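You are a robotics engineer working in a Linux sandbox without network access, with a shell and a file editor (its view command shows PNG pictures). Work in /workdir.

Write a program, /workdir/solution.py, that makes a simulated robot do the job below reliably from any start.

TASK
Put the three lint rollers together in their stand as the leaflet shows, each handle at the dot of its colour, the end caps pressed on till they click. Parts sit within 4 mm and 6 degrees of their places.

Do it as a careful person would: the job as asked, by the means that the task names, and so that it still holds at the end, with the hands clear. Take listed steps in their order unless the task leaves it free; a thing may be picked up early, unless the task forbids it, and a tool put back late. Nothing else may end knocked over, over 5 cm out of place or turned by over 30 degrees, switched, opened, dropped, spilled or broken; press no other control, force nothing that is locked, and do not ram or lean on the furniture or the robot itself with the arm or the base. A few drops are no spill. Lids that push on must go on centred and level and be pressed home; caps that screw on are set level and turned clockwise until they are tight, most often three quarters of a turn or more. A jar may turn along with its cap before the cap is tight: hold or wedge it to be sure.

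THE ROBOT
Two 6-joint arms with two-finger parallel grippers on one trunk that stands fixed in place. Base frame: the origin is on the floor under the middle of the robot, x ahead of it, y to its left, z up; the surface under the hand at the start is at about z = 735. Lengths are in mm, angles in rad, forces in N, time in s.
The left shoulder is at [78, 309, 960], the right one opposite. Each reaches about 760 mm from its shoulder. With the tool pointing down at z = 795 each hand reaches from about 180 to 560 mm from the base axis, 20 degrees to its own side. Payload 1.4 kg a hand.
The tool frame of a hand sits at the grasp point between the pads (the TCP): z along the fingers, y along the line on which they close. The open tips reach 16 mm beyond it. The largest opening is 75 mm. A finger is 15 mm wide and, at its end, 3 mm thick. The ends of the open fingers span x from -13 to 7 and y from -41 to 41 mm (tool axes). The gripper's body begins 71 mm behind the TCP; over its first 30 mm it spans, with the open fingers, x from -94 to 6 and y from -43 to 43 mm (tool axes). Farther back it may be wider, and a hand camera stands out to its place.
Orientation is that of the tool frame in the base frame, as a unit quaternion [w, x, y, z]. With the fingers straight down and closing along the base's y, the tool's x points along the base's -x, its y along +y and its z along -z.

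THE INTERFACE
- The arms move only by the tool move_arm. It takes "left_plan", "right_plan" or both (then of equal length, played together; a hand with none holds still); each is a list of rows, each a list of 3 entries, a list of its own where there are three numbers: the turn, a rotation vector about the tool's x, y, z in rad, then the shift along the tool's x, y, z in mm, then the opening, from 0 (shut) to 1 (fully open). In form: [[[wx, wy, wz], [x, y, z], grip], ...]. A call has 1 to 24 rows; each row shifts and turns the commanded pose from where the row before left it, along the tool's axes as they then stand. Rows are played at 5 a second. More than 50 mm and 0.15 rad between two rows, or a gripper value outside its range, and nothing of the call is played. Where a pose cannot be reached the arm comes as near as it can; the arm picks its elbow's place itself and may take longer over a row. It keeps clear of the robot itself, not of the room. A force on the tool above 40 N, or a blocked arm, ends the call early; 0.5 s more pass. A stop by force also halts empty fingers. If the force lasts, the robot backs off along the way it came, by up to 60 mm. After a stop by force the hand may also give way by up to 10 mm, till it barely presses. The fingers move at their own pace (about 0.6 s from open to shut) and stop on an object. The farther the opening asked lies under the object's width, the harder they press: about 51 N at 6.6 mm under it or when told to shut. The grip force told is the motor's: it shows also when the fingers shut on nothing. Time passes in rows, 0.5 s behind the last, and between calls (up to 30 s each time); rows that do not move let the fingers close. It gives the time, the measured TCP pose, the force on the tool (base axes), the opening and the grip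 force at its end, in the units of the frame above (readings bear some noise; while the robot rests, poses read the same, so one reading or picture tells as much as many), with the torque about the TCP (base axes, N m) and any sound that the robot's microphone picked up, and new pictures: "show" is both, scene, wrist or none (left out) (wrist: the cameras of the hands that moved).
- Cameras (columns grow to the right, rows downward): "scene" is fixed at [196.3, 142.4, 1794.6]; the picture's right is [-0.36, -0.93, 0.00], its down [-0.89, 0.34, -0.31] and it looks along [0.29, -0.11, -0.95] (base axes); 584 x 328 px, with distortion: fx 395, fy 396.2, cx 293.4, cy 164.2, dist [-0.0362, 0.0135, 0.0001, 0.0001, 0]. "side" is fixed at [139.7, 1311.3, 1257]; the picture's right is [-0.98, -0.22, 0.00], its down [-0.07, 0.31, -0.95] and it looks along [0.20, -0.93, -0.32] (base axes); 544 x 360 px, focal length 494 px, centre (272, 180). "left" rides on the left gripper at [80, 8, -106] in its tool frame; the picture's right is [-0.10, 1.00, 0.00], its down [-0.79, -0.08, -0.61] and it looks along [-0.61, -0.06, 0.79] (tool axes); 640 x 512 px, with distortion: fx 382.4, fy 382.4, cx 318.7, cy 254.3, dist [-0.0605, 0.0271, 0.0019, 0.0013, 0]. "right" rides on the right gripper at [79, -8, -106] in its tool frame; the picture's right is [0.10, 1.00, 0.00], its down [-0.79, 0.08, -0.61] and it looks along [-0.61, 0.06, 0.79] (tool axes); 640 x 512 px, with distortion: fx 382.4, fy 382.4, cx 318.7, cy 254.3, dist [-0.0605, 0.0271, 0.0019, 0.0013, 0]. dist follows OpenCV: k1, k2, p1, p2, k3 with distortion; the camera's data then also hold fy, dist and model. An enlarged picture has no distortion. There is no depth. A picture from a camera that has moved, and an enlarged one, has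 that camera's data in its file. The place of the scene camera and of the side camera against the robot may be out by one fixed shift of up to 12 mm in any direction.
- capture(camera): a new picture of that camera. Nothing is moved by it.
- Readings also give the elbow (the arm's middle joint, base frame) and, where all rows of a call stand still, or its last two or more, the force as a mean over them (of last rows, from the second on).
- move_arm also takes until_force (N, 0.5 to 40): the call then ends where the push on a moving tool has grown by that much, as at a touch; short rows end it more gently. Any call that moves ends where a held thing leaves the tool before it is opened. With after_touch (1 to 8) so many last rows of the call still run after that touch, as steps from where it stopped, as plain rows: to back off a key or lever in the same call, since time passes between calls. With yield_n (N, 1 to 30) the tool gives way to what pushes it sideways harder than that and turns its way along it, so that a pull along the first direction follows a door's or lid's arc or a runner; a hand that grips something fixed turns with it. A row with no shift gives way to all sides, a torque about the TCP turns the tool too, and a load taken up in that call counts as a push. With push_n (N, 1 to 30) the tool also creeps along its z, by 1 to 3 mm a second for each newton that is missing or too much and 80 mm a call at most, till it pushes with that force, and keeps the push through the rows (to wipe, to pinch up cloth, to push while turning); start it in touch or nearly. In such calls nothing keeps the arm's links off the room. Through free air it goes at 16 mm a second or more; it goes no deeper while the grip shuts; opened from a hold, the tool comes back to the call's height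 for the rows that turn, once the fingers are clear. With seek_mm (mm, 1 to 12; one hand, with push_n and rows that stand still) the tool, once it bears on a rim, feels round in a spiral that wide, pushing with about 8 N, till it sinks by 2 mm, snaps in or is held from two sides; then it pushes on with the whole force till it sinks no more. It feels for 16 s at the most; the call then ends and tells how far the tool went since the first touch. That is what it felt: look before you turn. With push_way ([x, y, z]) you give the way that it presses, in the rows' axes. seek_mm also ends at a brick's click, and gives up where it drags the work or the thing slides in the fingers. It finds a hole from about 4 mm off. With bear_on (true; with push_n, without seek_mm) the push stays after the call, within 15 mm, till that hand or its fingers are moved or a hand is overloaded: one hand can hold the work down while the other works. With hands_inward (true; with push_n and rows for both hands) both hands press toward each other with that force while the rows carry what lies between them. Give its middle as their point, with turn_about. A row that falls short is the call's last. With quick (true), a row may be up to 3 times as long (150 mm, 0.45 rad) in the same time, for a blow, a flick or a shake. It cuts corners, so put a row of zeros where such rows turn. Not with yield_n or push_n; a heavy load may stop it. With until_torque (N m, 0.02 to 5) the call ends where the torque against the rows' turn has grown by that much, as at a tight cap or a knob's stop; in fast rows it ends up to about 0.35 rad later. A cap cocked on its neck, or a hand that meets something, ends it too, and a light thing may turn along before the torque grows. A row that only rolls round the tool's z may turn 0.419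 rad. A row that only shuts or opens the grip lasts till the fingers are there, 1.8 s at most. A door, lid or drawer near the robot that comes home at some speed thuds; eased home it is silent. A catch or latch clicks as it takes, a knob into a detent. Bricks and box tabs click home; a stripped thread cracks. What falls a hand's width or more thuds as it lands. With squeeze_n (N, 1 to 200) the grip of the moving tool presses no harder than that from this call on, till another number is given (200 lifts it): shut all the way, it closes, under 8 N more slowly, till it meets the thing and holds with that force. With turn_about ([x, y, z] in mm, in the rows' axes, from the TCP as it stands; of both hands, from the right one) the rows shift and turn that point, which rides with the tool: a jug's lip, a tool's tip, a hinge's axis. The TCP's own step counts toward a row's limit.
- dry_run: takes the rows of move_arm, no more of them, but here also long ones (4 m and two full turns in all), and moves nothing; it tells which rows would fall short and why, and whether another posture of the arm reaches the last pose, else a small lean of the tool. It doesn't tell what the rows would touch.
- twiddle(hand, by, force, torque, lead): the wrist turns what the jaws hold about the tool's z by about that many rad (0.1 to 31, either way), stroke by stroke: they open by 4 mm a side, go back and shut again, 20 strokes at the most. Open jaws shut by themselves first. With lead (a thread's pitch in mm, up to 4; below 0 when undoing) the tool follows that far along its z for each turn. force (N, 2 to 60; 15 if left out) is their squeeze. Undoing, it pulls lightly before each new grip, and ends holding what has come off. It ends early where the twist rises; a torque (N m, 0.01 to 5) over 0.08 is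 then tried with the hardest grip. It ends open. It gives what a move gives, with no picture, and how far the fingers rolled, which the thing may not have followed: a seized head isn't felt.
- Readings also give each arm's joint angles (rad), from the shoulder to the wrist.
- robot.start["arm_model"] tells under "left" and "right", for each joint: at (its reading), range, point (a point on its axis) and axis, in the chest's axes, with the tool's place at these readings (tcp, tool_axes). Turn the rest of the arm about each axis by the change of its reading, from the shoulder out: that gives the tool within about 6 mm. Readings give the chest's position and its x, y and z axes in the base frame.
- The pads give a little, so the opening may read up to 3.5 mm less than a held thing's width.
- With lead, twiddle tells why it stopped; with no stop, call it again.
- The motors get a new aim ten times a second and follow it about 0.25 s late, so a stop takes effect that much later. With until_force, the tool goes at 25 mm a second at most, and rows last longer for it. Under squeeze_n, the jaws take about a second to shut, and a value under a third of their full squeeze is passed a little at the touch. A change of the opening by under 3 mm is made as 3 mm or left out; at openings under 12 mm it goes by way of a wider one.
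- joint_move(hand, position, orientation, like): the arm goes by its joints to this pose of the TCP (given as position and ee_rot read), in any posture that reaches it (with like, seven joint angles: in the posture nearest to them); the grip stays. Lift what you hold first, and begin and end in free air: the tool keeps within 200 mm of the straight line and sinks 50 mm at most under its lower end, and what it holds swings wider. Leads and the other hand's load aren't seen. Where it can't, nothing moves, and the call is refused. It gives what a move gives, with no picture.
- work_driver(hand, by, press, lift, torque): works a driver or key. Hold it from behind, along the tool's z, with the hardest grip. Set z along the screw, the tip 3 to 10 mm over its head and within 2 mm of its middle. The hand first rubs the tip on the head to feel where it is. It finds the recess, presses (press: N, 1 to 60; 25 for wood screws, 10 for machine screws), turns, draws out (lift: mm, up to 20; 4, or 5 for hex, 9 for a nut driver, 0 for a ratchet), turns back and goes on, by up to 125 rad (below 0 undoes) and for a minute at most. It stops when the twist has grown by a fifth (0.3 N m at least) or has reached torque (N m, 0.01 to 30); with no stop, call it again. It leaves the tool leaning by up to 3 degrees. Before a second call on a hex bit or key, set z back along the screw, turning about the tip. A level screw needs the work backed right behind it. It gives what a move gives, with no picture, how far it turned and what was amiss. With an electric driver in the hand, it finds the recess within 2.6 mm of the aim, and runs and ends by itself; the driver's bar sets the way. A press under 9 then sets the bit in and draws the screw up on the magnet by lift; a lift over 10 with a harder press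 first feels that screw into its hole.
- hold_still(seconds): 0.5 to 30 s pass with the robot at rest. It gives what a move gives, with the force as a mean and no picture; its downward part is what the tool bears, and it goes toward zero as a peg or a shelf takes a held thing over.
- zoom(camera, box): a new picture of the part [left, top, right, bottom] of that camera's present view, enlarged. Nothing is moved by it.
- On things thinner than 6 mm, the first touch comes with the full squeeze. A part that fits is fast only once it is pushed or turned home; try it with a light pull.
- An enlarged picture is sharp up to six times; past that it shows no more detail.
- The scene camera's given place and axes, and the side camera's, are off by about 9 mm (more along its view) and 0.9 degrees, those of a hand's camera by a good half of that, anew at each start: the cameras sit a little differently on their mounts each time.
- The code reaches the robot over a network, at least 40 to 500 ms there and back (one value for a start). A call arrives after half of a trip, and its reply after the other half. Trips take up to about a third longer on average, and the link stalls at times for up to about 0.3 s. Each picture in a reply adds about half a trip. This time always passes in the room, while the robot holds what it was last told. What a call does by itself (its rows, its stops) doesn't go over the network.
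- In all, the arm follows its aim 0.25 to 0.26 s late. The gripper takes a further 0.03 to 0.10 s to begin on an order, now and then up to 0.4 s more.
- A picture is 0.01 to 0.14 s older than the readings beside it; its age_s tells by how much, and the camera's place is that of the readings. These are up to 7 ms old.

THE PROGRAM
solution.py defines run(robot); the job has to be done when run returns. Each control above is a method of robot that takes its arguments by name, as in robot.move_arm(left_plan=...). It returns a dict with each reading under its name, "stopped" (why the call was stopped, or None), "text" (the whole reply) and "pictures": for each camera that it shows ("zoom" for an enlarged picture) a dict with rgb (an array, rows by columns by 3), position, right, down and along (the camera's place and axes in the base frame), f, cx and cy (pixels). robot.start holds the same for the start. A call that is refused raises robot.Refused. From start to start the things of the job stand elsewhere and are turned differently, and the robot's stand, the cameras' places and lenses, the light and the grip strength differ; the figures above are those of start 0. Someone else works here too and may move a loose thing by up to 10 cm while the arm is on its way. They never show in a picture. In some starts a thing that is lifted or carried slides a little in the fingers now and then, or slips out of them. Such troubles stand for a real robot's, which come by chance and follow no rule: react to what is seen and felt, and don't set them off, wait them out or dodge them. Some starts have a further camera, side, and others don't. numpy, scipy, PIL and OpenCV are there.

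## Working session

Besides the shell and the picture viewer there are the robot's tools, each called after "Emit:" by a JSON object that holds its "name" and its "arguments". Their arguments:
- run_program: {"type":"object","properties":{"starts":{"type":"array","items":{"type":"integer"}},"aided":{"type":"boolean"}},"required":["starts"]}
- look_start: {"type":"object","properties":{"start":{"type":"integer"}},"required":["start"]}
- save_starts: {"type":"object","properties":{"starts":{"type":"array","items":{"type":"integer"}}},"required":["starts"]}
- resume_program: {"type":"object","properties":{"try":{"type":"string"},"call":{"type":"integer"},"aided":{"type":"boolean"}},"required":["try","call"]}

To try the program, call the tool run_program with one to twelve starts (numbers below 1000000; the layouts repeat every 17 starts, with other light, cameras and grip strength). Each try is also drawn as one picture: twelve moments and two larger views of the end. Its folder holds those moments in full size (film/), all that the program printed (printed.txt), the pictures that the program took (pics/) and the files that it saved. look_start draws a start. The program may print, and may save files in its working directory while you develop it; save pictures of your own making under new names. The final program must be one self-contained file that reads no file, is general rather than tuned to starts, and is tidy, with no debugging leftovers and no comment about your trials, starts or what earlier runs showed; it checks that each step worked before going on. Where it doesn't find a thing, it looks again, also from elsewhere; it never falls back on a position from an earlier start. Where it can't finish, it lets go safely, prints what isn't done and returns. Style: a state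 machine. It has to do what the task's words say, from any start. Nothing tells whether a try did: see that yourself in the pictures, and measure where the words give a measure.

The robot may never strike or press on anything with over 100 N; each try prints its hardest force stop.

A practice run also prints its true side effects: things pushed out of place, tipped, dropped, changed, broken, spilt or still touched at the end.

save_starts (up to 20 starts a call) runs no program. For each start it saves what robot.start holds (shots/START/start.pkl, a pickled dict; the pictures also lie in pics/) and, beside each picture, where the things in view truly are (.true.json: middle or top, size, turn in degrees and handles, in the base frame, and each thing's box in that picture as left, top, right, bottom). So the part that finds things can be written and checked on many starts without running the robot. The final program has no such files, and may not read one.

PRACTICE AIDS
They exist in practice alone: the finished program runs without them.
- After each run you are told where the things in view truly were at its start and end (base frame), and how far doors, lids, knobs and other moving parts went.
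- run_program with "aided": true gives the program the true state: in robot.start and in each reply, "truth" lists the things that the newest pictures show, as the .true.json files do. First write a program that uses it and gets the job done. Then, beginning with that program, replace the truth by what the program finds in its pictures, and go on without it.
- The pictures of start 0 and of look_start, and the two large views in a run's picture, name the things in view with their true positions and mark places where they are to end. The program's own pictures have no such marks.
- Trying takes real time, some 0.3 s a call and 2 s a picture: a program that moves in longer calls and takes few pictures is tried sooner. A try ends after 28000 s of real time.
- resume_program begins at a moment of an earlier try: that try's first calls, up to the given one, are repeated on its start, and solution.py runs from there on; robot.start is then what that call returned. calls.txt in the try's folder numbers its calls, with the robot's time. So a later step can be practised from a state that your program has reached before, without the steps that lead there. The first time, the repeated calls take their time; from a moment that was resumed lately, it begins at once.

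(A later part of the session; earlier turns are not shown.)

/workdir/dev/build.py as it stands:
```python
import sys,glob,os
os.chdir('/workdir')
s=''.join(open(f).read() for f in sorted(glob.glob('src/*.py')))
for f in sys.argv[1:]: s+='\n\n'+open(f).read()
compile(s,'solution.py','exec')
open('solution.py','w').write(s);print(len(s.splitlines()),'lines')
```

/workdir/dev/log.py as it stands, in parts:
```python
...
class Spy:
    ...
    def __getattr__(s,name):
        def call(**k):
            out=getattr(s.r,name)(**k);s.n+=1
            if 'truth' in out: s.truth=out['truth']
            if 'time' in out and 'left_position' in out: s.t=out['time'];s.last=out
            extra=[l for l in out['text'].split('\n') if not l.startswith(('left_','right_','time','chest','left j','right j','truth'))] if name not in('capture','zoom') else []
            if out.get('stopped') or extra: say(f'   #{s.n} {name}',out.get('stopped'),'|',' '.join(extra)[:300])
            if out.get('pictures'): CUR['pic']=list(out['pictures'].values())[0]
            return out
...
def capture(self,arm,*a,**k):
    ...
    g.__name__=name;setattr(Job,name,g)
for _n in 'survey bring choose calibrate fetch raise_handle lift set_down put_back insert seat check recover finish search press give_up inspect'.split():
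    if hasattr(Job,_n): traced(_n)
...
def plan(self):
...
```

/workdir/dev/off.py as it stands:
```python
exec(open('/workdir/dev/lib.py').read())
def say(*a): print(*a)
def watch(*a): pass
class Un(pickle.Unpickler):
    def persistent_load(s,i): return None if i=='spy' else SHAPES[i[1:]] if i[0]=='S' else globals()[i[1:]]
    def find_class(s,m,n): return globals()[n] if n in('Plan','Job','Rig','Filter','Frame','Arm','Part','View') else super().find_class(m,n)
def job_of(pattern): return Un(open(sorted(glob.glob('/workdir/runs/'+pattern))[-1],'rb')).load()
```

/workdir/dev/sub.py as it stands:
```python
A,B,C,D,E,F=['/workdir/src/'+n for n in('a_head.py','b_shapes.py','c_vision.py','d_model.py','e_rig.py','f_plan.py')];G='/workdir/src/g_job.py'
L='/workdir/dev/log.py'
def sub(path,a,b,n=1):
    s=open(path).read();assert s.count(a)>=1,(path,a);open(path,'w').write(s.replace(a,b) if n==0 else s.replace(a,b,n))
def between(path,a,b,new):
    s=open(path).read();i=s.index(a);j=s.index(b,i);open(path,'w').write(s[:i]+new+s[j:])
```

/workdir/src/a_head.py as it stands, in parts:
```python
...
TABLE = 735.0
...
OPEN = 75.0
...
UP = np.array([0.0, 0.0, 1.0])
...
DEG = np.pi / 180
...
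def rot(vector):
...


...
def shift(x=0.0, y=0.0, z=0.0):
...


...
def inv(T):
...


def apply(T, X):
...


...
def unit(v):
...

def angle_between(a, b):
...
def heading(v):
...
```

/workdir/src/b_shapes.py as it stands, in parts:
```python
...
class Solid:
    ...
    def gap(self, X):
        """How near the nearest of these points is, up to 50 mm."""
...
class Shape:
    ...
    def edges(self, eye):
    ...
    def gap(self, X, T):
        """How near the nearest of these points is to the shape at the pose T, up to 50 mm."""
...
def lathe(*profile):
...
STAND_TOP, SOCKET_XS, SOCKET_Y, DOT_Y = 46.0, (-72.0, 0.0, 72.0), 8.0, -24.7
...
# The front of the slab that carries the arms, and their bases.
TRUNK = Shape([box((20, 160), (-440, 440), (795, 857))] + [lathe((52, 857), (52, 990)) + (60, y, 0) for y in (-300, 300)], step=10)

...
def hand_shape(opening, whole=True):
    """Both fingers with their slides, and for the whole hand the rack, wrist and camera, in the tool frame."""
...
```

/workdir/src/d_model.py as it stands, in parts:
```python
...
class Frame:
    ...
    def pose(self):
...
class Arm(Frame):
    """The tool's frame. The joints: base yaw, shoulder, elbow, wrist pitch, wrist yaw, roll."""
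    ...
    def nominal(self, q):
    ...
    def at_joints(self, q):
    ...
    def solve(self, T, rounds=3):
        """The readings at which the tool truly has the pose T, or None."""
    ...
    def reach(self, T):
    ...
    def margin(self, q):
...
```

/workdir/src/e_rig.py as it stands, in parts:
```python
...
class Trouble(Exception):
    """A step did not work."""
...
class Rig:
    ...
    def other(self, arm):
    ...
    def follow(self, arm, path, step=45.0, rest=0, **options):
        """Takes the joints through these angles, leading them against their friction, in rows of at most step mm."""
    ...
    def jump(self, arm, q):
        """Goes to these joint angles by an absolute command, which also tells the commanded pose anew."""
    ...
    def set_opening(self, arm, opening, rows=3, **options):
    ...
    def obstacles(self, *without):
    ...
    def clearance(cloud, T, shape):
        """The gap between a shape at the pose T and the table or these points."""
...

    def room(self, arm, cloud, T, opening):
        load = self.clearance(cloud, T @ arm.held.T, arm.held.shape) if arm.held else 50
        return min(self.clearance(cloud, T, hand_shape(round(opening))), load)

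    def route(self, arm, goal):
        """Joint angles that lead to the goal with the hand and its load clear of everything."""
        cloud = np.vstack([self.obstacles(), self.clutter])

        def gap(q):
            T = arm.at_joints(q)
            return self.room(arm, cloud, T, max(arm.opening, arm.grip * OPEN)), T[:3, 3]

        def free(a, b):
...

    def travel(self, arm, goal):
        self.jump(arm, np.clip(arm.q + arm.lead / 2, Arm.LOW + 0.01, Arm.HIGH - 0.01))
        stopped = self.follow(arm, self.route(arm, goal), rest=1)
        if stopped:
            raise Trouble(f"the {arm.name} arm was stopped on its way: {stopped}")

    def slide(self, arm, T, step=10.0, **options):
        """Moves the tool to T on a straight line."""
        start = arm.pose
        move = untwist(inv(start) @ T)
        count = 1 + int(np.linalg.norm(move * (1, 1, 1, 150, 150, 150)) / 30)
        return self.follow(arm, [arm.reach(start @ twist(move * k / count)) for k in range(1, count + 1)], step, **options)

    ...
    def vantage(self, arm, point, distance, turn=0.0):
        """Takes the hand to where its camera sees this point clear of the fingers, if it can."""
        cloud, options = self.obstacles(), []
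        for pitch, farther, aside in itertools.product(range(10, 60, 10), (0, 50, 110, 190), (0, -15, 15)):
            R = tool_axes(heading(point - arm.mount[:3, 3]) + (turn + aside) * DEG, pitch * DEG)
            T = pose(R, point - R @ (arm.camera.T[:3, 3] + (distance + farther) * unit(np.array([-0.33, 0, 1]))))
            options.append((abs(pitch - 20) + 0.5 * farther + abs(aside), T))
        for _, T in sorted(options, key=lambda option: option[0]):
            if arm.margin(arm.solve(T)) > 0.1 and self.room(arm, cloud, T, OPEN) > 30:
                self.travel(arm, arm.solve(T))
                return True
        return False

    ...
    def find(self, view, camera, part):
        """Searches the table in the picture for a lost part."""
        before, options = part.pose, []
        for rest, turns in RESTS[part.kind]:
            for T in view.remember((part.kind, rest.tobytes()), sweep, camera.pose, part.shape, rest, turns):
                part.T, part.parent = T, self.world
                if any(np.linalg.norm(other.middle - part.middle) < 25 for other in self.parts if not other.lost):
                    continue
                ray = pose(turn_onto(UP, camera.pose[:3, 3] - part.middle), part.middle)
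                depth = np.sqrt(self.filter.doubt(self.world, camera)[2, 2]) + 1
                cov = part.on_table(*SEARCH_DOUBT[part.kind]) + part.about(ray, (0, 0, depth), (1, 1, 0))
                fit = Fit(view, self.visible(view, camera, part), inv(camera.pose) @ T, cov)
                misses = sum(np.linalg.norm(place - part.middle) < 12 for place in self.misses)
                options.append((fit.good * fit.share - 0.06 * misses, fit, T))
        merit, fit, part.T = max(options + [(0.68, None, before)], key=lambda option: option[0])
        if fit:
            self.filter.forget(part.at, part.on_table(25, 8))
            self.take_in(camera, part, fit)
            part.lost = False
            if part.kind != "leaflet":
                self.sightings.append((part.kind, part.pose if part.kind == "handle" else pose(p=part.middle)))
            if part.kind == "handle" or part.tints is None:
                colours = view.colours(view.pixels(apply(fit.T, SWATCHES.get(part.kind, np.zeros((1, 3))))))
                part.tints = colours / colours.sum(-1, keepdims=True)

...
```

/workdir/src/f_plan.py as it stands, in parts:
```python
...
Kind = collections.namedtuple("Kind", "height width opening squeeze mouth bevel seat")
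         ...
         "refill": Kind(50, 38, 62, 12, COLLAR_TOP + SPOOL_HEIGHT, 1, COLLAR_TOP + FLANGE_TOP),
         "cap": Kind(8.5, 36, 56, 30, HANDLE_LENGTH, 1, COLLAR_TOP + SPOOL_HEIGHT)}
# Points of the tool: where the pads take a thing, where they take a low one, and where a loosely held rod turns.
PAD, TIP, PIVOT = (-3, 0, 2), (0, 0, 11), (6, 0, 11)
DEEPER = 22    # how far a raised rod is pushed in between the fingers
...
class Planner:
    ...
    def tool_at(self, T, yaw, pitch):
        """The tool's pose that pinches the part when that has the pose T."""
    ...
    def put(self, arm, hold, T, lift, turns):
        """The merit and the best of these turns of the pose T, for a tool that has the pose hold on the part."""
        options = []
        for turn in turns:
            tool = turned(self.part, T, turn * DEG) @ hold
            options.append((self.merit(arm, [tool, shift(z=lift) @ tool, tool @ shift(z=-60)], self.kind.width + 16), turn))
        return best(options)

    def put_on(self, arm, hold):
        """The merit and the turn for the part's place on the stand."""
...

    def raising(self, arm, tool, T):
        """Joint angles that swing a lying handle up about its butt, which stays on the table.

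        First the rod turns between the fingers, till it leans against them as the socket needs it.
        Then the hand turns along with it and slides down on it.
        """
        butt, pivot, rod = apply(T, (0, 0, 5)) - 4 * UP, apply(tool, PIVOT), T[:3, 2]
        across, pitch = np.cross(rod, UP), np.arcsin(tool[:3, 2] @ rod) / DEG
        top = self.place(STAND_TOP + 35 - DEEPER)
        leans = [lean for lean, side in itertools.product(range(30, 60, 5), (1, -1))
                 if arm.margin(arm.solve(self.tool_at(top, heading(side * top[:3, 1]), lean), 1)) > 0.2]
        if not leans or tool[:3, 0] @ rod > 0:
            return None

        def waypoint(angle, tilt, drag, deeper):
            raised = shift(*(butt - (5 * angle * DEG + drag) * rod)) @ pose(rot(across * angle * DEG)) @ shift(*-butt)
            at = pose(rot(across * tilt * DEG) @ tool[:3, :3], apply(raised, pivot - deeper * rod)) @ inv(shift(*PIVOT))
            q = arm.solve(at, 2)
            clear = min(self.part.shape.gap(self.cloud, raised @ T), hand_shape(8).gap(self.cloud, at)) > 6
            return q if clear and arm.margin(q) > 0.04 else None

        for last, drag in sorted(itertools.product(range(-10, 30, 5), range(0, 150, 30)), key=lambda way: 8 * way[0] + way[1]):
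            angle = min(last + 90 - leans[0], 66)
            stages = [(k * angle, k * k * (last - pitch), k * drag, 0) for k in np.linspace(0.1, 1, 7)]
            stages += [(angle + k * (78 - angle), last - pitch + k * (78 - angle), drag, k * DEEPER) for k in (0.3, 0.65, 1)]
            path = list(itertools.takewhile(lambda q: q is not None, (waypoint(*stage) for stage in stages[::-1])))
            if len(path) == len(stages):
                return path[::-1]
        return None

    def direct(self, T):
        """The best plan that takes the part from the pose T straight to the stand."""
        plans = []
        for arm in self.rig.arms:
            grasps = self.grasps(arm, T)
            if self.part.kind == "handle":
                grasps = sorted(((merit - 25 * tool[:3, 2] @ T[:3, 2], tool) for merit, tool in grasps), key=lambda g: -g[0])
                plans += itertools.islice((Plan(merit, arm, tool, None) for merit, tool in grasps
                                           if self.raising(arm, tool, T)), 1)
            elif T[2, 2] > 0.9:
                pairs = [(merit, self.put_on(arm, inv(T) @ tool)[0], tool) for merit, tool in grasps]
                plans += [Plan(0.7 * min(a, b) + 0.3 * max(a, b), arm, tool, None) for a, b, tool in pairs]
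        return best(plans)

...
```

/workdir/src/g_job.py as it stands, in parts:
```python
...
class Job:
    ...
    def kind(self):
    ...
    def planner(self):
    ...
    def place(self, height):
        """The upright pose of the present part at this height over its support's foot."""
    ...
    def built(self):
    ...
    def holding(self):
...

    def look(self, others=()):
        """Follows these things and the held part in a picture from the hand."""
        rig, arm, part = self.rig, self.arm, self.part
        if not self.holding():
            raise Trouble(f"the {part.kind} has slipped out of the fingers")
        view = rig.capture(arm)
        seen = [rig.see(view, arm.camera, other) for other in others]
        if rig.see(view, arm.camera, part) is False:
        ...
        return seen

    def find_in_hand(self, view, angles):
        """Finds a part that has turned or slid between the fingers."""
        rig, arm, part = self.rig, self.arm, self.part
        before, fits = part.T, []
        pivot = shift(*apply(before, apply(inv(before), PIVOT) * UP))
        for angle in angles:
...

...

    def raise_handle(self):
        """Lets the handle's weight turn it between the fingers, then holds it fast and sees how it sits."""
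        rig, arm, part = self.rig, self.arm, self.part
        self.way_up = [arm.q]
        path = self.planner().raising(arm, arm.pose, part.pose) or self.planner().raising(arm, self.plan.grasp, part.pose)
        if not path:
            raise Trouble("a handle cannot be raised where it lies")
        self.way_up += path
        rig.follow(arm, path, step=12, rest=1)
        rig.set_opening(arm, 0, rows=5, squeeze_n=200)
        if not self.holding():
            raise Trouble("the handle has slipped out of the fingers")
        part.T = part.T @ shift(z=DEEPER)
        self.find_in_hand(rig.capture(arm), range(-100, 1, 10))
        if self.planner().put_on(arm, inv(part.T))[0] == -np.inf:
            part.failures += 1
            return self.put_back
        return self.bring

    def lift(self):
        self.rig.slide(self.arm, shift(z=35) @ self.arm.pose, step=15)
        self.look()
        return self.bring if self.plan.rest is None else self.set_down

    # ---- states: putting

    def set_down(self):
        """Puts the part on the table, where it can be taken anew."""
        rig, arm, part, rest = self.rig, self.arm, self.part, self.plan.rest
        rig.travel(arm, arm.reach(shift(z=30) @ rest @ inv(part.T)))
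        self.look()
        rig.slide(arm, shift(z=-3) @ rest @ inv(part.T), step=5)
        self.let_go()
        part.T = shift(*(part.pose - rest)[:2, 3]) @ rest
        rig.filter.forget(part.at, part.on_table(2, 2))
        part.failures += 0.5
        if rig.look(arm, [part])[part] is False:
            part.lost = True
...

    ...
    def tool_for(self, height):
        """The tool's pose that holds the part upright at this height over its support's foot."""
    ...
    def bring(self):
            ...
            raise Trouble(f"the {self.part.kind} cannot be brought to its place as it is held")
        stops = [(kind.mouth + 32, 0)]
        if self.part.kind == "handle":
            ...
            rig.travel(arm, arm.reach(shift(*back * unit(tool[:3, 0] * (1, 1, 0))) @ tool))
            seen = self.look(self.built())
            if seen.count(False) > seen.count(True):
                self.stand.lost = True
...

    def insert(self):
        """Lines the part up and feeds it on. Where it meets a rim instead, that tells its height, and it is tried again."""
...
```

View /workdir/tmp/m.jpg

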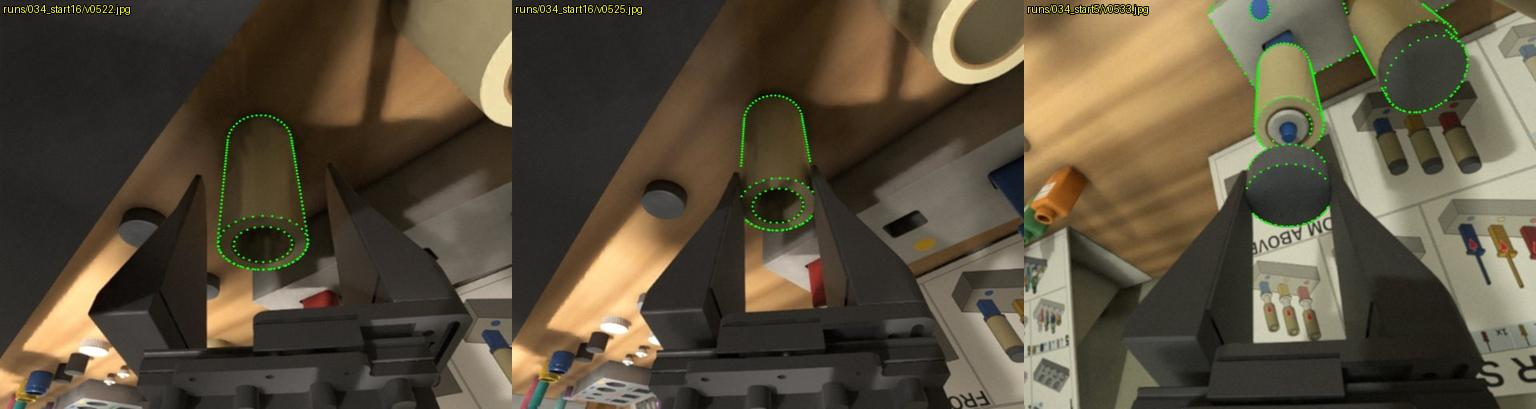

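```bash
cd /workdir; cat > tmp/e.py <<'EOF'
exec(open('/workdir/dev/sub.py').read())
sub(B,'lathe((52, 857), (52, 990))','lathe((52, 857), (52, 1030))')
sub(F,'"cap": Kind(8.5, 36, 56, 30,','"cap": Kind(8.5, 36, 56, 42,')
between(F,'    def raising(','    def direct(','''    def path(self, arm, poses):
        """The joint angles for these poses of the shut hand, or None if one is out of reach or not free."""
        path = []
        for T in poses[::-1]:
            path.insert(0, arm.solve(T, 2))
            if arm.margin(path[0]) < 0.04 or hand_shape(8).gap(self.cloud, T) < 6:
                return None
        return path

    def raising(self, arm, tool, T):
        """Joint angles that raise a lying handle's rod with its butt on the table, till it leans as its socket needs it."""
        butt, pivot, rod = apply(T, (0, 0, 5)) - 4 * UP, apply(tool, PIVOT), T[:3, 2]
        across, pitch = np.cross(rod, UP), np.arcsin(tool[:3, 2] @ rod) / DEG
        top = self.place(STAND_TOP + 35 - DEEPER)
        leans = [lean for lean, side in itertools.product(range(30, 60, 5), (1, -1))
                 if arm.margin(arm.solve(self.tool_at(top, heading(side * top[:3, 1]), lean), 1)) > 0.2]
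        if not leans or tool[:3, 0] @ rod > 0:
            return None
        for last, drag in sorted(itertools.product(range(-10, 30, 5), range(0, 150, 30)), key=lambda way: 8 * way[0] + way[1]):
            handles, tools = [], []
            for k in np.linspace(0.1, 1, 7):
                angle = k * min(last + 90 - leans[0], 66) * DEG
                raised = shift(*(butt - (5 * angle + k * drag) * rod)) @ pose(rot(across * angle)) @ shift(*-butt)
                tilted = rot(across * k * k * (last - pitch) * DEG) @ tool[:3, :3]
                handles.append(raised @ T)
                tools.append(pose(tilted, apply(raised, pivot)) @ inv(shift(*PIVOT)))
            path = self.path(arm, tools)
            if path and all(self.part.shape.gap(self.cloud, at) > 6 for at in handles) and self.standing(arm, tools[-1], handles[-1]):
                return path
        return None

    def standing(self, arm, tool, T):
        """Joint angles that stand a leaning handle on its butt, and then slide the fingers down on its rod."""
        butt, across, lean = apply(T, (0, 0, 5)), unit(np.cross(T[:3, 2], UP)), angle_between(T[:3, 2], UP)
        for left in np.array([3, 7, 11]) * DEG:
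            tools = [shift(*butt + 2 * UP) @ pose(rot(across * k * (lean - left))) @ shift(*-butt) @ tool for k in (0.35, 0.7, 1)]
            path = self.path(arm, tools + [shift(z=TABLE + 3 - butt[2] - DEEPER) @ tools[-1]])
            if path:
                return path
        return None

''')
between(G,'    def raise_handle(','    # ---- states: putting','''    def raise_handle(self):
        """Lifts the rod's end, so that the handle's weight turns it between the fingers."""
        rig, arm, part = self.rig, self.arm, self.part
        self.way_up = [arm.q]
        path = self.planner().raising(arm, arm.pose, part.pose) or self.planner().raising(arm, self.plan.grasp, part.pose)
        if not path:
            raise Trouble("a handle cannot be raised where it lies")
        self.way_up += path
        rig.follow(arm, path, step=12, rest=1)
        self.find_in_hand(rig.capture(arm), range(-100, 1, 10))
        return self.stand_handle

    def stand_handle(self):
        """Takes a deeper hold on the handle and holds it fast."""
        rig, arm, part = self.rig, self.arm, self.part
        path = self.planner().standing(arm, arm.pose, part.pose)
        if path:
            rig.follow(arm, path, step=10, rest=1)
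            self.way_up += path
            part.T = part.T @ shift(z=DEEPER)
        rig.set_opening(arm, 0, rows=5, squeeze_n=200)
        self.find_in_hand(rig.capture(arm), range(-20, 31, 10))
        if self.planner().put_on(arm, inv(part.T))[0] == -np.inf:
            part.failures += 1
            return self.put_back
        return self.bring

    def lift(self):
        """Lifts the part a little, and puts it down again if it has slid far in the fingers."""
        rest, hold = self.part.pose, self.part.T
        self.rig.slide(self.arm, shift(z=35) @ self.arm.pose, step=15)
        self.look()
        if np.linalg.norm((self.part.T - hold)[:3, 3]) > 15 and self.part.upright:
            self.plan = self.plan._replace(rest=rest)
        return self.bring if self.plan.rest is None else self.set_down

''')
sub(G,'''        if not self.holding():
            raise Trouble(f"the {part.kind} has slipped out of the fingers")
        view = rig.capture(arm)
''','''        self.check_hold()
        view = rig.capture(arm)
''')
sub(G,'''    def look(self, others=()):''','''    def check_hold(self):
        if not self.holding():
            raise Trouble(f"the {self.part.kind} has slipped out of the fingers")

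    def look(self, others=()):''')
sub(G,'''        before, fits = part.T, []
''','''        self.check_hold()
        before, fits = part.T, []
''')
sub(G,'rig.slide(arm, shift(z=-3) @ rest @ inv(part.T), step=5)','rig.slide(arm, shift(z=-1.5) @ rest @ inv(part.T), step=5)')
between(G,'        stops = [(kind.mouth + 32, 0)]','            seen = self.look(self.built())\n            if seen.count','''        stops = [self.tool_for(kind.mouth + 32)]
        if self.part.kind == "handle":
            tool = self.tool_for(kind.mouth + 55)
            back = max(0, 3.2 * np.arccos(-tool[2, 2]) / DEG - 45) * unit(tool[:3, 0] * (1, 1, 0))
            stops[:0] = [T for T in (shift(*share * back) @ tool for share in (1, 0.7, 0.4)) if rig.suits(arm, T, 20)][:1]
        for tool in stops:
            rig.travel(arm, arm.reach(tool))
''')
between(E,'    def room(','    def route(','''    def room(self, arm, cloud, q, opening):
        """The gap round the hand and its load at these joint angles. The robot guards its trunk by the readings."""
        shapes = [(np.eye(4), hand_shape(round(opening)))] + ([(arm.held.T, arm.held.shape)] if arm.held else [])
        T, read = arm.at_joints(q), arm.nominal(q)
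        return min(min(self.clearance(cloud, T @ at, shape), shape.gap(TRUNK.cloud, read @ at)) for at, shape in shapes)

    def suits(self, arm, T, gap):
        """Whether the arm reaches the pose T with ease, and with this gap all round."""
        q = arm.solve(T)
        return arm.margin(q) > 0.1 and self.room(arm, self.obstacles(), q, arm.opening if arm.held else OPEN) > gap

''')
sub(E,'''            T = arm.at_joints(q)
            return self.room(arm, cloud, T, max(arm.opening, arm.grip * OPEN)), T[:3, 3]
''','''            return self.room(arm, cloud, q, max(arm.opening, arm.grip * OPEN)), arm.nominal(q)[:3, 3]
''')
between(E,'    def travel(','    def slide(','''    def travel(self, arm, goal):
        for _ in range(3):
            with contextlib.suppress(self.robot.Refused):
                self.jump(arm, np.clip(arm.q + arm.lead / 2, Arm.LOW + 0.01, Arm.HIGH - 0.01))
            stopped = self.follow(arm, self.route(arm, goal), rest=1)
            if stopped != "out of reach":
                break
        if stopped:
            raise Trouble(f"the {arm.name} arm was stopped on its way: {stopped}")

''')
sub(E,'        cloud, options = self.obstacles(), []\n        for pitch, farther','        options = []\n        for pitch, farther')
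sub(E,'if arm.margin(arm.solve(T)) > 0.1 and self.room(arm, cloud, T, OPEN) > 30:','if self.suits(arm, T, 30):')
sub(E,'''                if any(np.linalg.norm(other.middle - part.middle) < 25 for other in self.parts if not other.lost):
                    continue
''','''                taken = any(np.linalg.norm(other.middle - part.middle) < 25 for other in self.parts if not other.lost)
                if taken or TRUNK.gap(apply(T, part.shape.cloud), np.eye(4)) < -15:
                    continue
''')
sub(E,'''                options.append((fit.good * fit.share - 0.06 * misses, fit, T))''','''                hidden = 1 - fit.expected / len(part.shape.edges(inv(fit.guess)[:3, 3])[0])
                options.append((fit.good * fit.share - 0.25 * hidden - 0.06 * misses, fit, T))''')
sub(L,"fetch raise_handle lift","fetch raise_handle stand_handle lift")
sub(L,"if not l.startswith(('left_',","if not l.startswith(('stops so far','left_',")
EOF
python3 tmp/e.py; python3 dev/build.py dev/log.py; for g in "0 1 2 3 4 5 6 7" "8 9 10 11 12 13 14 15 16"; do python3 dev/plans.py $g & done 2>&1 | sort -n | cut -d' ' -f1-6; wait; cat dev/replay.py
```

```text
1885 lines
0 7s l43/p15 l39/p22 l39/p22 l43/p38
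1 11s l48/p-0 l40/p15 l46/p-0 l44/p22
2 7s l31/p22 l42/p15 l39/p15 l45/p30
3 10s l43/p8 l42/p15 l38/p22 l34/p15
4 11s l43/p8 l39/p22 l38/p22 l44/p22
5 14s l35/p-0 l49/p-10 l48/p-10 l43/p22
6 11s l44/p-0 l44/p8 l41/p15 l44/p22
7 7s l29/p15 l42/p15 l35/p30 l45/p30
8 8s l45/p8 l45/p8 l42/p15 l45/p22
9 12s l51/p-10 l48/p-0 l45/p-0 l45/p22
10 9s l43/p8 l43/p8 l38/p22 l45/p22
11 20s l50/p-10 l51/p-10 l47/p-0 l43/p22
12 18s l47/p-10 l48/p-0 l47/p-0 l44/p22
13 17s l42/p-10 l49/p-10 l47/p-0 l43/p22
14 18s l46/p-10 l49/p-0 l50/p-10 l45/p22
15 10s l43/p15 l45/p8 l44/p8 l44/p30
16 22s l49/p-0 l42/p15 l47/p-0 r45/p30
exec(open('/workdir/dev/off.py').read())
def tw(d): return np.r_[d[:3],d[3:]/DEG]
def nm(r,p): return p.kind+str([q for q in r.parts if q.kind==p.kind].index(p))
FITS=[]
_F=Fit.__init__
def _fi(s,*a,**k): _F(s,*a,**k);FITS.append(s)
Fit.__init__=_fi
def load(job,run,n):
    """puts the arm where picture n was taken and gives the view"""
    d=pickle.load(open(glob.glob(f'/workdir/runs/{run}*/v{n:04d}.pkl')[0],'rb'));pic=d['pic'];pic['rgb']=cv2.imdecode(pic['rgb'],1);rig=job.rig
    arm=[a for a in rig.arms if a.name==d['arm']][0];q=arm.inverse(camera_pose(pic)@inv(arm.bracket));reply={}
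    for a in rig.arms:
        qq=q if a is arm else a.q
        reply.update({a.name+'_joint angles':np.insert(qq,2,0),a.name+'_position':a.nominal(qq)[:3,3],a.name+'_opening':d['opening'] if a is arm else a.opening,a.name+'_wrist_force':[0,0,0],a.name+'_grip_force':0})
    rig.read(reply);return arm,View(pic)
def see(rig,view,arm,p,im=None):
    FITS.clear();g=rig.see(view,arm.camera,p)
    print('  ',nm(rig,p),g,' '.join(f'[{f.count}/{f.expected} {f.share:.2f} u{f.support:.2f} s{f.surprise:.0f} {np.round(tw(untwist(inv(f.guess)@f.T)),1)}]' for f in FITS))
    if im is not None and FITS:
        f=FITS[-1];k=im.shape[0]/view.rgb.shape[0]
        for u in view.pixels(apply(f.T,f.edges(f.T)[0])): cv2.circle(im,(int((u[0]+.5)*k*8-4),int((u[1]+.5)*k*8-4)),9,(0,255,0) if g else (255,0,255),-1,cv2.LINE_AA,3)
    return g
```

Emit:
{"name": "run_program", "arguments": {"starts": [9,16,0,13,1,6], "aided": true}}

```text
start 9: the program ran to its end; ended at 709 s after 466 calls; force stops 0; side effects: none; picture: runs/035_start9/film.png
truly, at the start (base frame, mm): roller stand middle [443.0, 200.0, 758.0], turned -114.0 degrees; red roller handle middle [364.0, 452.0, 744.0], turned -92.0 degrees; roller spool middle [276.0, 213.0, 774.0], turned 118.0 degrees; sticky refill middle [479.0, 20.0, 772.0], turned -123.0 degrees; yellow roller handle middle [386.0, 512.0, 744.0], turned -92.0 degrees; roller spool middle [243.0, 12.0, 774.0], turned -140.0 degrees; sticky refill middle [409.0, 13.0, 772.0], turned 55.0 degrees; blue roller handle middle [328.0, 395.0, 744.0], turned -88.0 degrees; roller spool middle [318.0, 104.0, 774.0], turned 79.0 degrees; sticky refill middle [416.0, -137.0, 772.0], turned -139.0 degrees; roller end cap middle [248.0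, 91.0, 741.0], turned 21.0 degrees; roller end cap middle [261.0, -56.0, 741.0], turned 144.0 degrees; roller end cap middle [379.0, -68.0, 741.0], turned -9.0 degrees; pot lid middle [325.0, -200.0, 740.0], turned -90.0 degrees; pot lid middle [400.0, -200.0, 740.0], turned -90.0 degrees; bottle cap middle [325.0, -270.0, 747.0], turned -90.0 degrees
truly, at the end (base frame, mm): roller stand middle [443.0, 200.0, 758.0], turned -114.0 degrees; red roller handle middle [479.0, 263.0, 828.0], turned -114.0 degrees; roller spool middle [451.0, 198.0, 864.0], turned 127.0 degrees; sticky refill middle [480.0, 264.0, 865.0], turned -119.0 degrees; yellow roller handle middle [451.0, 198.0, 828.0], turned -114.0 degrees; roller spool middle [421.0, 132.0, 864.0], turned -61.0 degrees; sticky refill middle [451.0, 198.0, 865.0], turned 77.0 degrees; blue roller handle middle [421.0, 132.0, 828.0], turned -114.0 degrees; roller spool middle [480.0, 264.0, 864.0], turned 111.0 degrees; sticky refill middle [421.0, 133.0, 865.0], turned -59.0 degrees; roller end cap middle [479.0, 263.0, 911.0], turned 102.0 degrees; roller end cap middle [421.0, 132.0, 911.0], turned -150.0 degrees; roller end cap middle [451.0, 198.0, 911.0], turned 27.0 degrees; toothbrush handle middle [310.0, -560.0, 770.0], turned -90.0 degrees; lip balm middle [305.0, -630.0, 766.0], turned -90.0 degrees; night cream pot middle [305.0, -413.0, 750.0], turned -90.0 degrees
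All three rollers are together in their stand.

start 16: the program ran to its end; ended at 1212 s after 821 calls; force stops 0; side effects: none; picture: runs/035_start16/film.png
truly, at the start (base frame, mm): roller stand middle [351.0, 170.0, 758.0], turned 85.0 degrees; red roller handle middle [370.0, 405.0, 744.0], turned -86.0 degrees; roller spool middle [201.0, 351.0, 774.0], turned 69.0 degrees; sticky refill middle [259.0, 272.0, 772.0], turned 11.0 degrees; yellow roller handle middle [360.0, 469.0, 744.0], turned -93.0 degrees; roller spool middle [448.0, 83.0, 774.0], turned -94.0 degrees; sticky refill middle [404.0, -138.0, 772.0], turned 16.0 degrees; blue roller handle middle [349.0, 341.0, 744.0], turned -95.0 degrees; roller spool middle [401.0, -5.0, 774.0], turned 180.0 degrees; sticky refill middle [230.0, 152.0, 772.0], turned 84.0 degrees; roller end cap middle [293.0, -5.0, 741.0], turned 157.0 degrees; roller end cap middle [212.0, 41.0, 741.0], turned -164.0 degrees; roller end cap middle [286.0, -144.0, 741.0], turned -161.0 degrees; lint roller leaflet middle [591.0, 160.0, 868.0], turned -90.0 degrees; pot lid middle [275.0, -250.0, 740.0], turned -90.0 degrees; pot lid middle [350.0, -250.0, 740.0], turned -90.0 degrees
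truly, at the end (base frame, mm): roller stand middle [351.0, 170.0, 758.0], turned 85.0 degrees; red roller handle middle [335.0, 99.0, 828.0], turned -95.0 degrees; roller spool middle [171.0, 349.0, 774.0], turned 52.0 degrees; sticky refill middle [344.0, 171.0, 865.0], turned -12.0 degrees; yellow roller handle middle [343.0, 171.0, 828.0], turned -95.0 degrees; roller spool middle [335.0, 98.0, 864.0], turned -85.0 degrees; sticky refill middle [404.0, -138.0, 772.0], turned 16.0 degrees; blue roller handle middle [350.0, 242.0, 828.0], turned -94.0 degrees; roller spool middle [343.0, 171.0, 864.0], turned -166.0 degrees; sticky refill middle [334.0, 98.0, 865.0], turned 79.0 degrees; roller end cap middle [335.0, 99.0, 911.0], turned 139.0 degrees; roller end cap middle [343.0, 171.0, 911.0], turned -81.0 degrees; roller end cap middle [286.0, -144.0, 741.0], turned -161.0 degrees; toothbrush handle middle [260.0, -610.0, 770.0], turned -90.0 degrees; lip balm middle [255.0, -680.0, 766.0], turned -90.0 degrees; night cream pot middle [255.0, -463.0, 750.0], turned -90.0 degrees
Trouble: the handle is not seen in the fingers
Trouble: the handle cannot be brought to its place as it is held
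Trouble: the handle is not seen in the fingers
Trouble: the handle cannot be brought to its place as it is held
Trouble: a spool is not where it was
Trouble: there is no way to take a spool
Trouble: there is no way to take a spool
Trouble: there is no way to take a spool
Trouble: there is no way to take a spool
Trouble: there is no way to take a spool
Not done: spool of roller 3, refill of roller 3, cap of roller 3

start 0: the program ran to its end; ended at 994 s after 1122 calls; force stops 0; side effects: roller handle1 on the floor; roller cap2 is still touched; picture: runs/035_start0/film.png
truly, at the start (base frame, mm): roller stand middle [540.0, 132.0, 758.0], turned 100.0 degrees; red roller handle middle [515.0, 408.0, 744.0], turned -90.0 degrees; roller spool middle [437.0, 156.0, 774.0], turned 160.0 degrees; sticky refill middle [397.0, -49.0, 772.0], turned -113.0 degrees; yellow roller handle middle [511.0, 469.0, 744.0], turned -86.0 degrees; roller spool middle [403.0, 247.0, 774.0], turned 26.0 degrees; sticky refill middle [356.0, -175.0, 772.0], turned -139.0 degrees; blue roller handle middle [489.0, 329.0, 744.0], turned -80.0 degrees; roller spool middle [485.0, -71.0, 774.0], turned 125.0 degrees; sticky refill middle [651.0, -181.0, 772.0], turned 52.0 degrees; roller end cap middle [428.0, 74.0, 741.0], turned -88.0 degrees; roller end cap middle [356.0, 47.0, 741.0], turned 1.0 degrees; roller end cap middle [562.0, -148.0, 741.0], turned 170.0 degrees; pot lid middle [425.0, -250.0, 740.0], turned -90.0 degrees; bottle cap middle [425.0, -320.0, 747.0], turned -90.0 degrees; pot lid middle [500.0, -250.0, 740.0], turned -90.0 degrees
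truly, at the end (base frame, mm): roller stand middle [540.0, 132.0, 758.0], turned 100.0 degrees; red roller handle middle [544.0, 60.0, 828.0], turned -80.0 degrees; roller spool middle [545.0, 60.0, 864.0], turned 169.0 degrees; sticky refill middle [545.0, 60.0, 865.0], turned -106.0 degrees; yellow roller handle middle [-13.0, 393.0, 9.0], turned 12.0 degrees; roller spool middle [520.0, 202.0, 864.0], turned 25.0 degrees; sticky refill middle [356.0, -175.0, 772.0], turned -139.0 degrees; blue roller handle middle [520.0, 202.0, 828.0], turned -80.0 degrees; roller spool middle [485.0, -71.0, 774.0], turned 125.0 degrees; sticky refill middle [520.0, 201.0, 865.0], turned 120.0 degrees; roller end cap middle [544.0, 60.0, 911.0], turned -48.0 degrees; roller end cap middle [520.0, 202.0, 911.0], turned -4.0 degrees; roller end cap middle [185.0, -559.0, 990.0], turned 65.0 degrees; toothbrush handle middle [410.0, -610.0, 770.0], turned -90.0 degrees; lip balm middle [405.0, -680.0, 766.0], turned -90.0 degrees; night cream pot middle [405.0, -463.0, 750.0], turned -90.0 degrees
Trouble: a handle is not where it was
Trouble: the left arm was stopped on its way: stopped in row 6 (left hand): the held thing left the tool; the commanded pose is now the measured one
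Trouble: there is no way to take a handle
Trouble: there is no way to take a handle
Trouble: there is no way to take a handle
Trouble: there is no way to take a handle
Trouble: there is no way to take a handle
Trouble: no free way for the right arm
Trouble: the cap does not go on
Trouble: there is no place to put the cap down
Trouble: there is no place to put the cap down
Trouble: there is no place to put the cap down
Trouble: there is no place to put the cap down
Trouble: there is no place to put the cap down
Trouble: there is no place to put the cap down
Trouble: there is no place to put the cap down
Trouble: there is no place to put the cap down
Trouble: there is no place to put the cap down
Trouble: there is no place to put the cap down
Trouble: there is no place to put the cap down
Trouble: there is no place to put the cap down
Trouble: there is no place to put the cap down
Trouble: there is no place to put the cap down
Trouble: there is no place to put the cap down
Trouble: there is no place to put the cap down
Trouble: there is no place to put the cap down
Trouble: there is no place to put the cap down
Trouble: there is no place to put the cap down
Trouble: there is no place to put the cap down
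Trouble: there is no place to put the cap down
Not done: cap of roller 1, handle of roller 2, spool of roller 2, refill of roller 2, cap of roller 2

start 13: the program ran to its end; ended at 956 s after 517 calls; force stops 0; side effects: none; picture: runs/035_start13/film.png
truly, at the start (base frame, mm): roller stand middle [393.0, 241.0, 758.0], turned -81.0 degrees; red roller handle middle [325.0, 461.0, 744.0], turned -92.0 degrees; roller spool middle [261.0, 282.0, 774.0], turned 26.0 degrees; sticky refill middle [563.0, -72.0, 772.0], turned -113.0 degrees; yellow roller handle middle [360.0, 519.0, 744.0], turned -93.0 degrees; roller spool middle [388.0, 70.0, 774.0], turned -107.0 degrees; sticky refill middle [314.0, 81.0, 772.0], turned 92.0 degrees; blue roller handle middle [347.0, 393.0, 744.0], turned -88.0 degrees; roller spool middle [242.0, 158.0, 774.0], turned -157.0 degrees; sticky refill middle [439.0, -75.0, 772.0], turned -20.0 degrees; roller end cap middle [232.0, 51.0, 741.0], turned 84.0 degrees; roller end cap middle [197.0, -13.0, 741.0], turned -20.0 degrees; roller end cap middle [327.0, -2.0, 741.0], turned -174.0 degrees; pot lid middle [275.0, -200.0, 740.0], turned -90.0 degrees; pot lid middle [350.0, -200.0, 740.0], turned -90.0 degrees; conditioner bottle middle [430.0, -190.0, 774.0], turned -96.0 degrees
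truly, at the end (base frame, mm): roller stand middle [393.0, 241.0, 758.0], turned -81.0 degrees; red roller handle middle [390.0, 313.0, 828.0], turned -81.0 degrees; roller spool middle [390.0, 313.0, 864.0], turned 101.0 degrees; sticky refill middle [412.0, 173.0, 865.0], turned -148.0 degrees; yellow roller handle middle [401.0, 242.0, 828.0], turned -80.0 degrees; roller spool middle [401.0, 242.0, 864.0], turned -80.0 degrees; sticky refill middle [391.0, 313.0, 865.0], turned 135.0 degrees; blue roller handle middle [412.0, 172.0, 828.0], turned -83.0 degrees; roller spool middle [412.0, 172.0, 864.0], turned -104.0 degrees; sticky refill middle [400.0, 242.0, 865.0], turned -25.0 degrees; roller end cap middle [390.0, 313.0, 911.0], turned 167.0 degrees; roller end cap middle [412.0, 172.0, 911.0], turned 33.0 degrees; roller end cap middle [401.0, 242.0, 911.0], turned -136.0 degrees; toothbrush handle middle [260.0, -560.0, 770.0], turned -90.0 degrees; lip balm middle [255.0, -630.0, 766.0], turned -90.0 degrees; night cream pot middle [255.0, -413.0, 750.0], turned -90.0 degrees
truly, parts that move: light switch rocker turns from -7 (shut) to 7 (open) degrees: 7 at the start, 7 to 7 on the way, 7 at the end
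All three rollers are together in their stand.

start 1: the program ran to its end; ended at 1106 s after 726 calls; force stops 0; side effects: none; picture: runs/035_start1/film.png
truly, at the start (base frame, mm): roller stand middle [373.0, 239.0, 758.0], turned 107.0 degrees; red roller handle middle [489.0, 460.0, 744.0], turned -90.0 degrees; roller spool middle [265.0, 407.0, 774.0], turned -128.0 degrees; sticky refill middle [519.0, -129.0, 772.0], turned 146.0 degrees; yellow roller handle middle [374.0, 517.0, 744.0], turned -94.0 degrees; roller spool middle [483.0, 261.0, 774.0], turned 14.0 degrees; sticky refill middle [241.0, -60.0, 772.0], turned -10.0 degrees; blue roller handle middle [401.0, 398.0, 744.0], turned -92.0 degrees; roller spool middle [426.0, 74.0, 774.0], turned -22.0 degrees; sticky refill middle [482.0, -4.0, 772.0], turned 2.0 degrees; roller end cap middle [260.0, 11.0, 741.0], turned 116.0 degrees; roller end cap middle [380.0, 3.0, 741.0], turned -63.0 degrees; roller end cap middle [398.0, -104.0, 741.0], turned -89.0 degrees; pot lid middle [325.0, -200.0, 740.0], turned -90.0 degrees; pot lid middle [400.0, -200.0, 740.0], turned -90.0 degrees; bottle cap middle [325.0, -270.0, 747.0], turned -90.0 degrees
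truly, at the end (base frame, mm): roller stand middle [373.0, 239.0, 758.0], turned 107.0 degrees; red roller handle middle [386.0, 168.0, 828.0], turned -75.0 degrees; roller spool middle [345.0, 306.0, 864.0], turned 166.0 degrees; sticky refill middle [345.0, 307.0, 865.0], turned -164.0 degrees; yellow roller handle middle [365.0, 237.0, 828.0], turned -73.0 degrees; roller spool middle [386.0, 168.0, 864.0], turned 46.0 degrees; sticky refill middle [365.0, 237.0, 865.0], turned 22.0 degrees; blue roller handle middle [344.0, 306.0, 828.0], turned -74.0 degrees; roller spool middle [365.0, 237.0, 864.0], turned -8.0 degrees; sticky refill middle [386.0, 168.0, 865.0], turned 5.0 degrees; roller end cap middle [365.0, 237.0, 911.0], turned 178.0 degrees; roller end cap middle [386.0, 168.0, 911.0], turned -46.0 degrees; roller end cap middle [344.0, 306.0, 911.0], turned -13.0 degrees; toothbrush handle middle [310.0, -560.0, 770.0], turned -90.0 degrees; lip balm middle [305.0, -630.0, 766.0], turned -90.0 degrees; night cream pot middle [305.0, -413.0, 750.0], turned -90.0 degrees
Trouble: the handle has slipped out of the fingers
Trouble: the handle has slipped out of the fingers
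Trouble: the handle has slipped out of the fingers
All three rollers are together in their stand.

start 6: the program ran to its end; ended at 3230 s after 2648 calls; force stops 0; side effects: none; picture: runs/035_start6/film.png
truly, at the start (base frame, mm): roller stand middle [465.0, 294.0, 758.0], turned -79.0 degrees; red roller handle middle [410.0, 512.0, 744.0], turned -88.0 degrees; roller spool middle [269.0, 319.0, 774.0], turned 161.0 degrees; sticky refill middle [363.0, 127.0, 772.0], turned -70.0 degrees; yellow roller handle middle [418.0, 571.0, 744.0], turned -88.0 degrees; roller spool middle [315.0, -86.0, 774.0], turned 91.0 degrees; sticky refill middle [268.0, 178.0, 772.0], turned 119.0 degrees; blue roller handle middle [385.0, 457.0, 744.0], turned -90.0 degrees; roller spool middle [243.0, 424.0, 774.0], turned 145.0 degrees; sticky refill middle [455.0, 83.0, 772.0], turned 46.0 degrees; roller end cap middle [355.0, 261.0, 741.0], turned -94.0 degrees; roller end cap middle [462.0, 3.0, 741.0], turned -79.0 degrees; roller end cap middle [289.0, 70.0, 741.0], turned 115.0 degrees; pot lid middle [325.0, -150.0, 740.0], turned -90.0 degrees; pot lid middle [400.0, -150.0, 740.0], turned -90.0 degrees; conditioner bottle middle [480.0, -140.0, 774.0], turned -96.0 degrees
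truly, at the end (base frame, mm): roller stand middle [465.0, 294.0, 758.0], turned -79.0 degrees; red roller handle middle [459.0, 365.0, 828.0], turned -79.0 degrees; roller spool middle [458.0, 365.0, 864.0], turned 97.0 degrees; sticky refill middle [457.0, 365.0, 865.0], turned -30.0 degrees; yellow roller handle middle [473.0, 296.0, 828.0], turned -79.0 degrees; roller spool middle [487.0, 225.0, 864.0], turned 148.0 degrees; sticky refill middle [487.0, 226.0, 865.0], turned 159.0 degrees; blue roller handle middle [487.0, 226.0, 828.0], turned -79.0 degrees; roller spool middle [472.0, 296.0, 864.0], turned 66.0 degrees; sticky refill middle [472.0, 296.0, 865.0], turned 30.0 degrees; roller end cap middle [459.0, 365.0, 911.0], turned -51.0 degrees; roller end cap middle [435.0, 21.0, 741.0], turned -28.0 degrees; roller end cap middle [313.0, -10.0, 741.0], turned 161.0 degrees; lip balm middle [305.0, -580.0, 766.0], turned -90.0 degrees; toothbrush handle middle [310.0, -510.0, 770.0], turned -90.0 degrees; night cream pot middle [305.0, -363.0, 750.0], turned -90.0 degrees
Trouble: the handle has slipped out of the fingers
Trouble: the cap does not go on
Trouble: the cap does not go on
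Trouble: the cap does not go on
Trouble: the cap does not go on
Trouble: the cap does not go on
Trouble: the cap does not go on
Trouble: the cap does not go on
Trouble: the cap does not go on
Trouble: the cap does not go on
Trouble: the cap does not go on
Trouble: the cap does not go on
Trouble: the cap does not go on
Trouble: a cap is not where it was
Trouble: the cap does not go on
Trouble: the cap does not go on
Trouble: the cap does not go on
Trouble: the cap does not go on
Trouble: there is no way to take a refill
Trouble: a handle is not where it was
Not done: handle of roller 1, spool of roller 1, refill of roller 1, cap of roller 1, cap of roller 2, cap of roller 3
```

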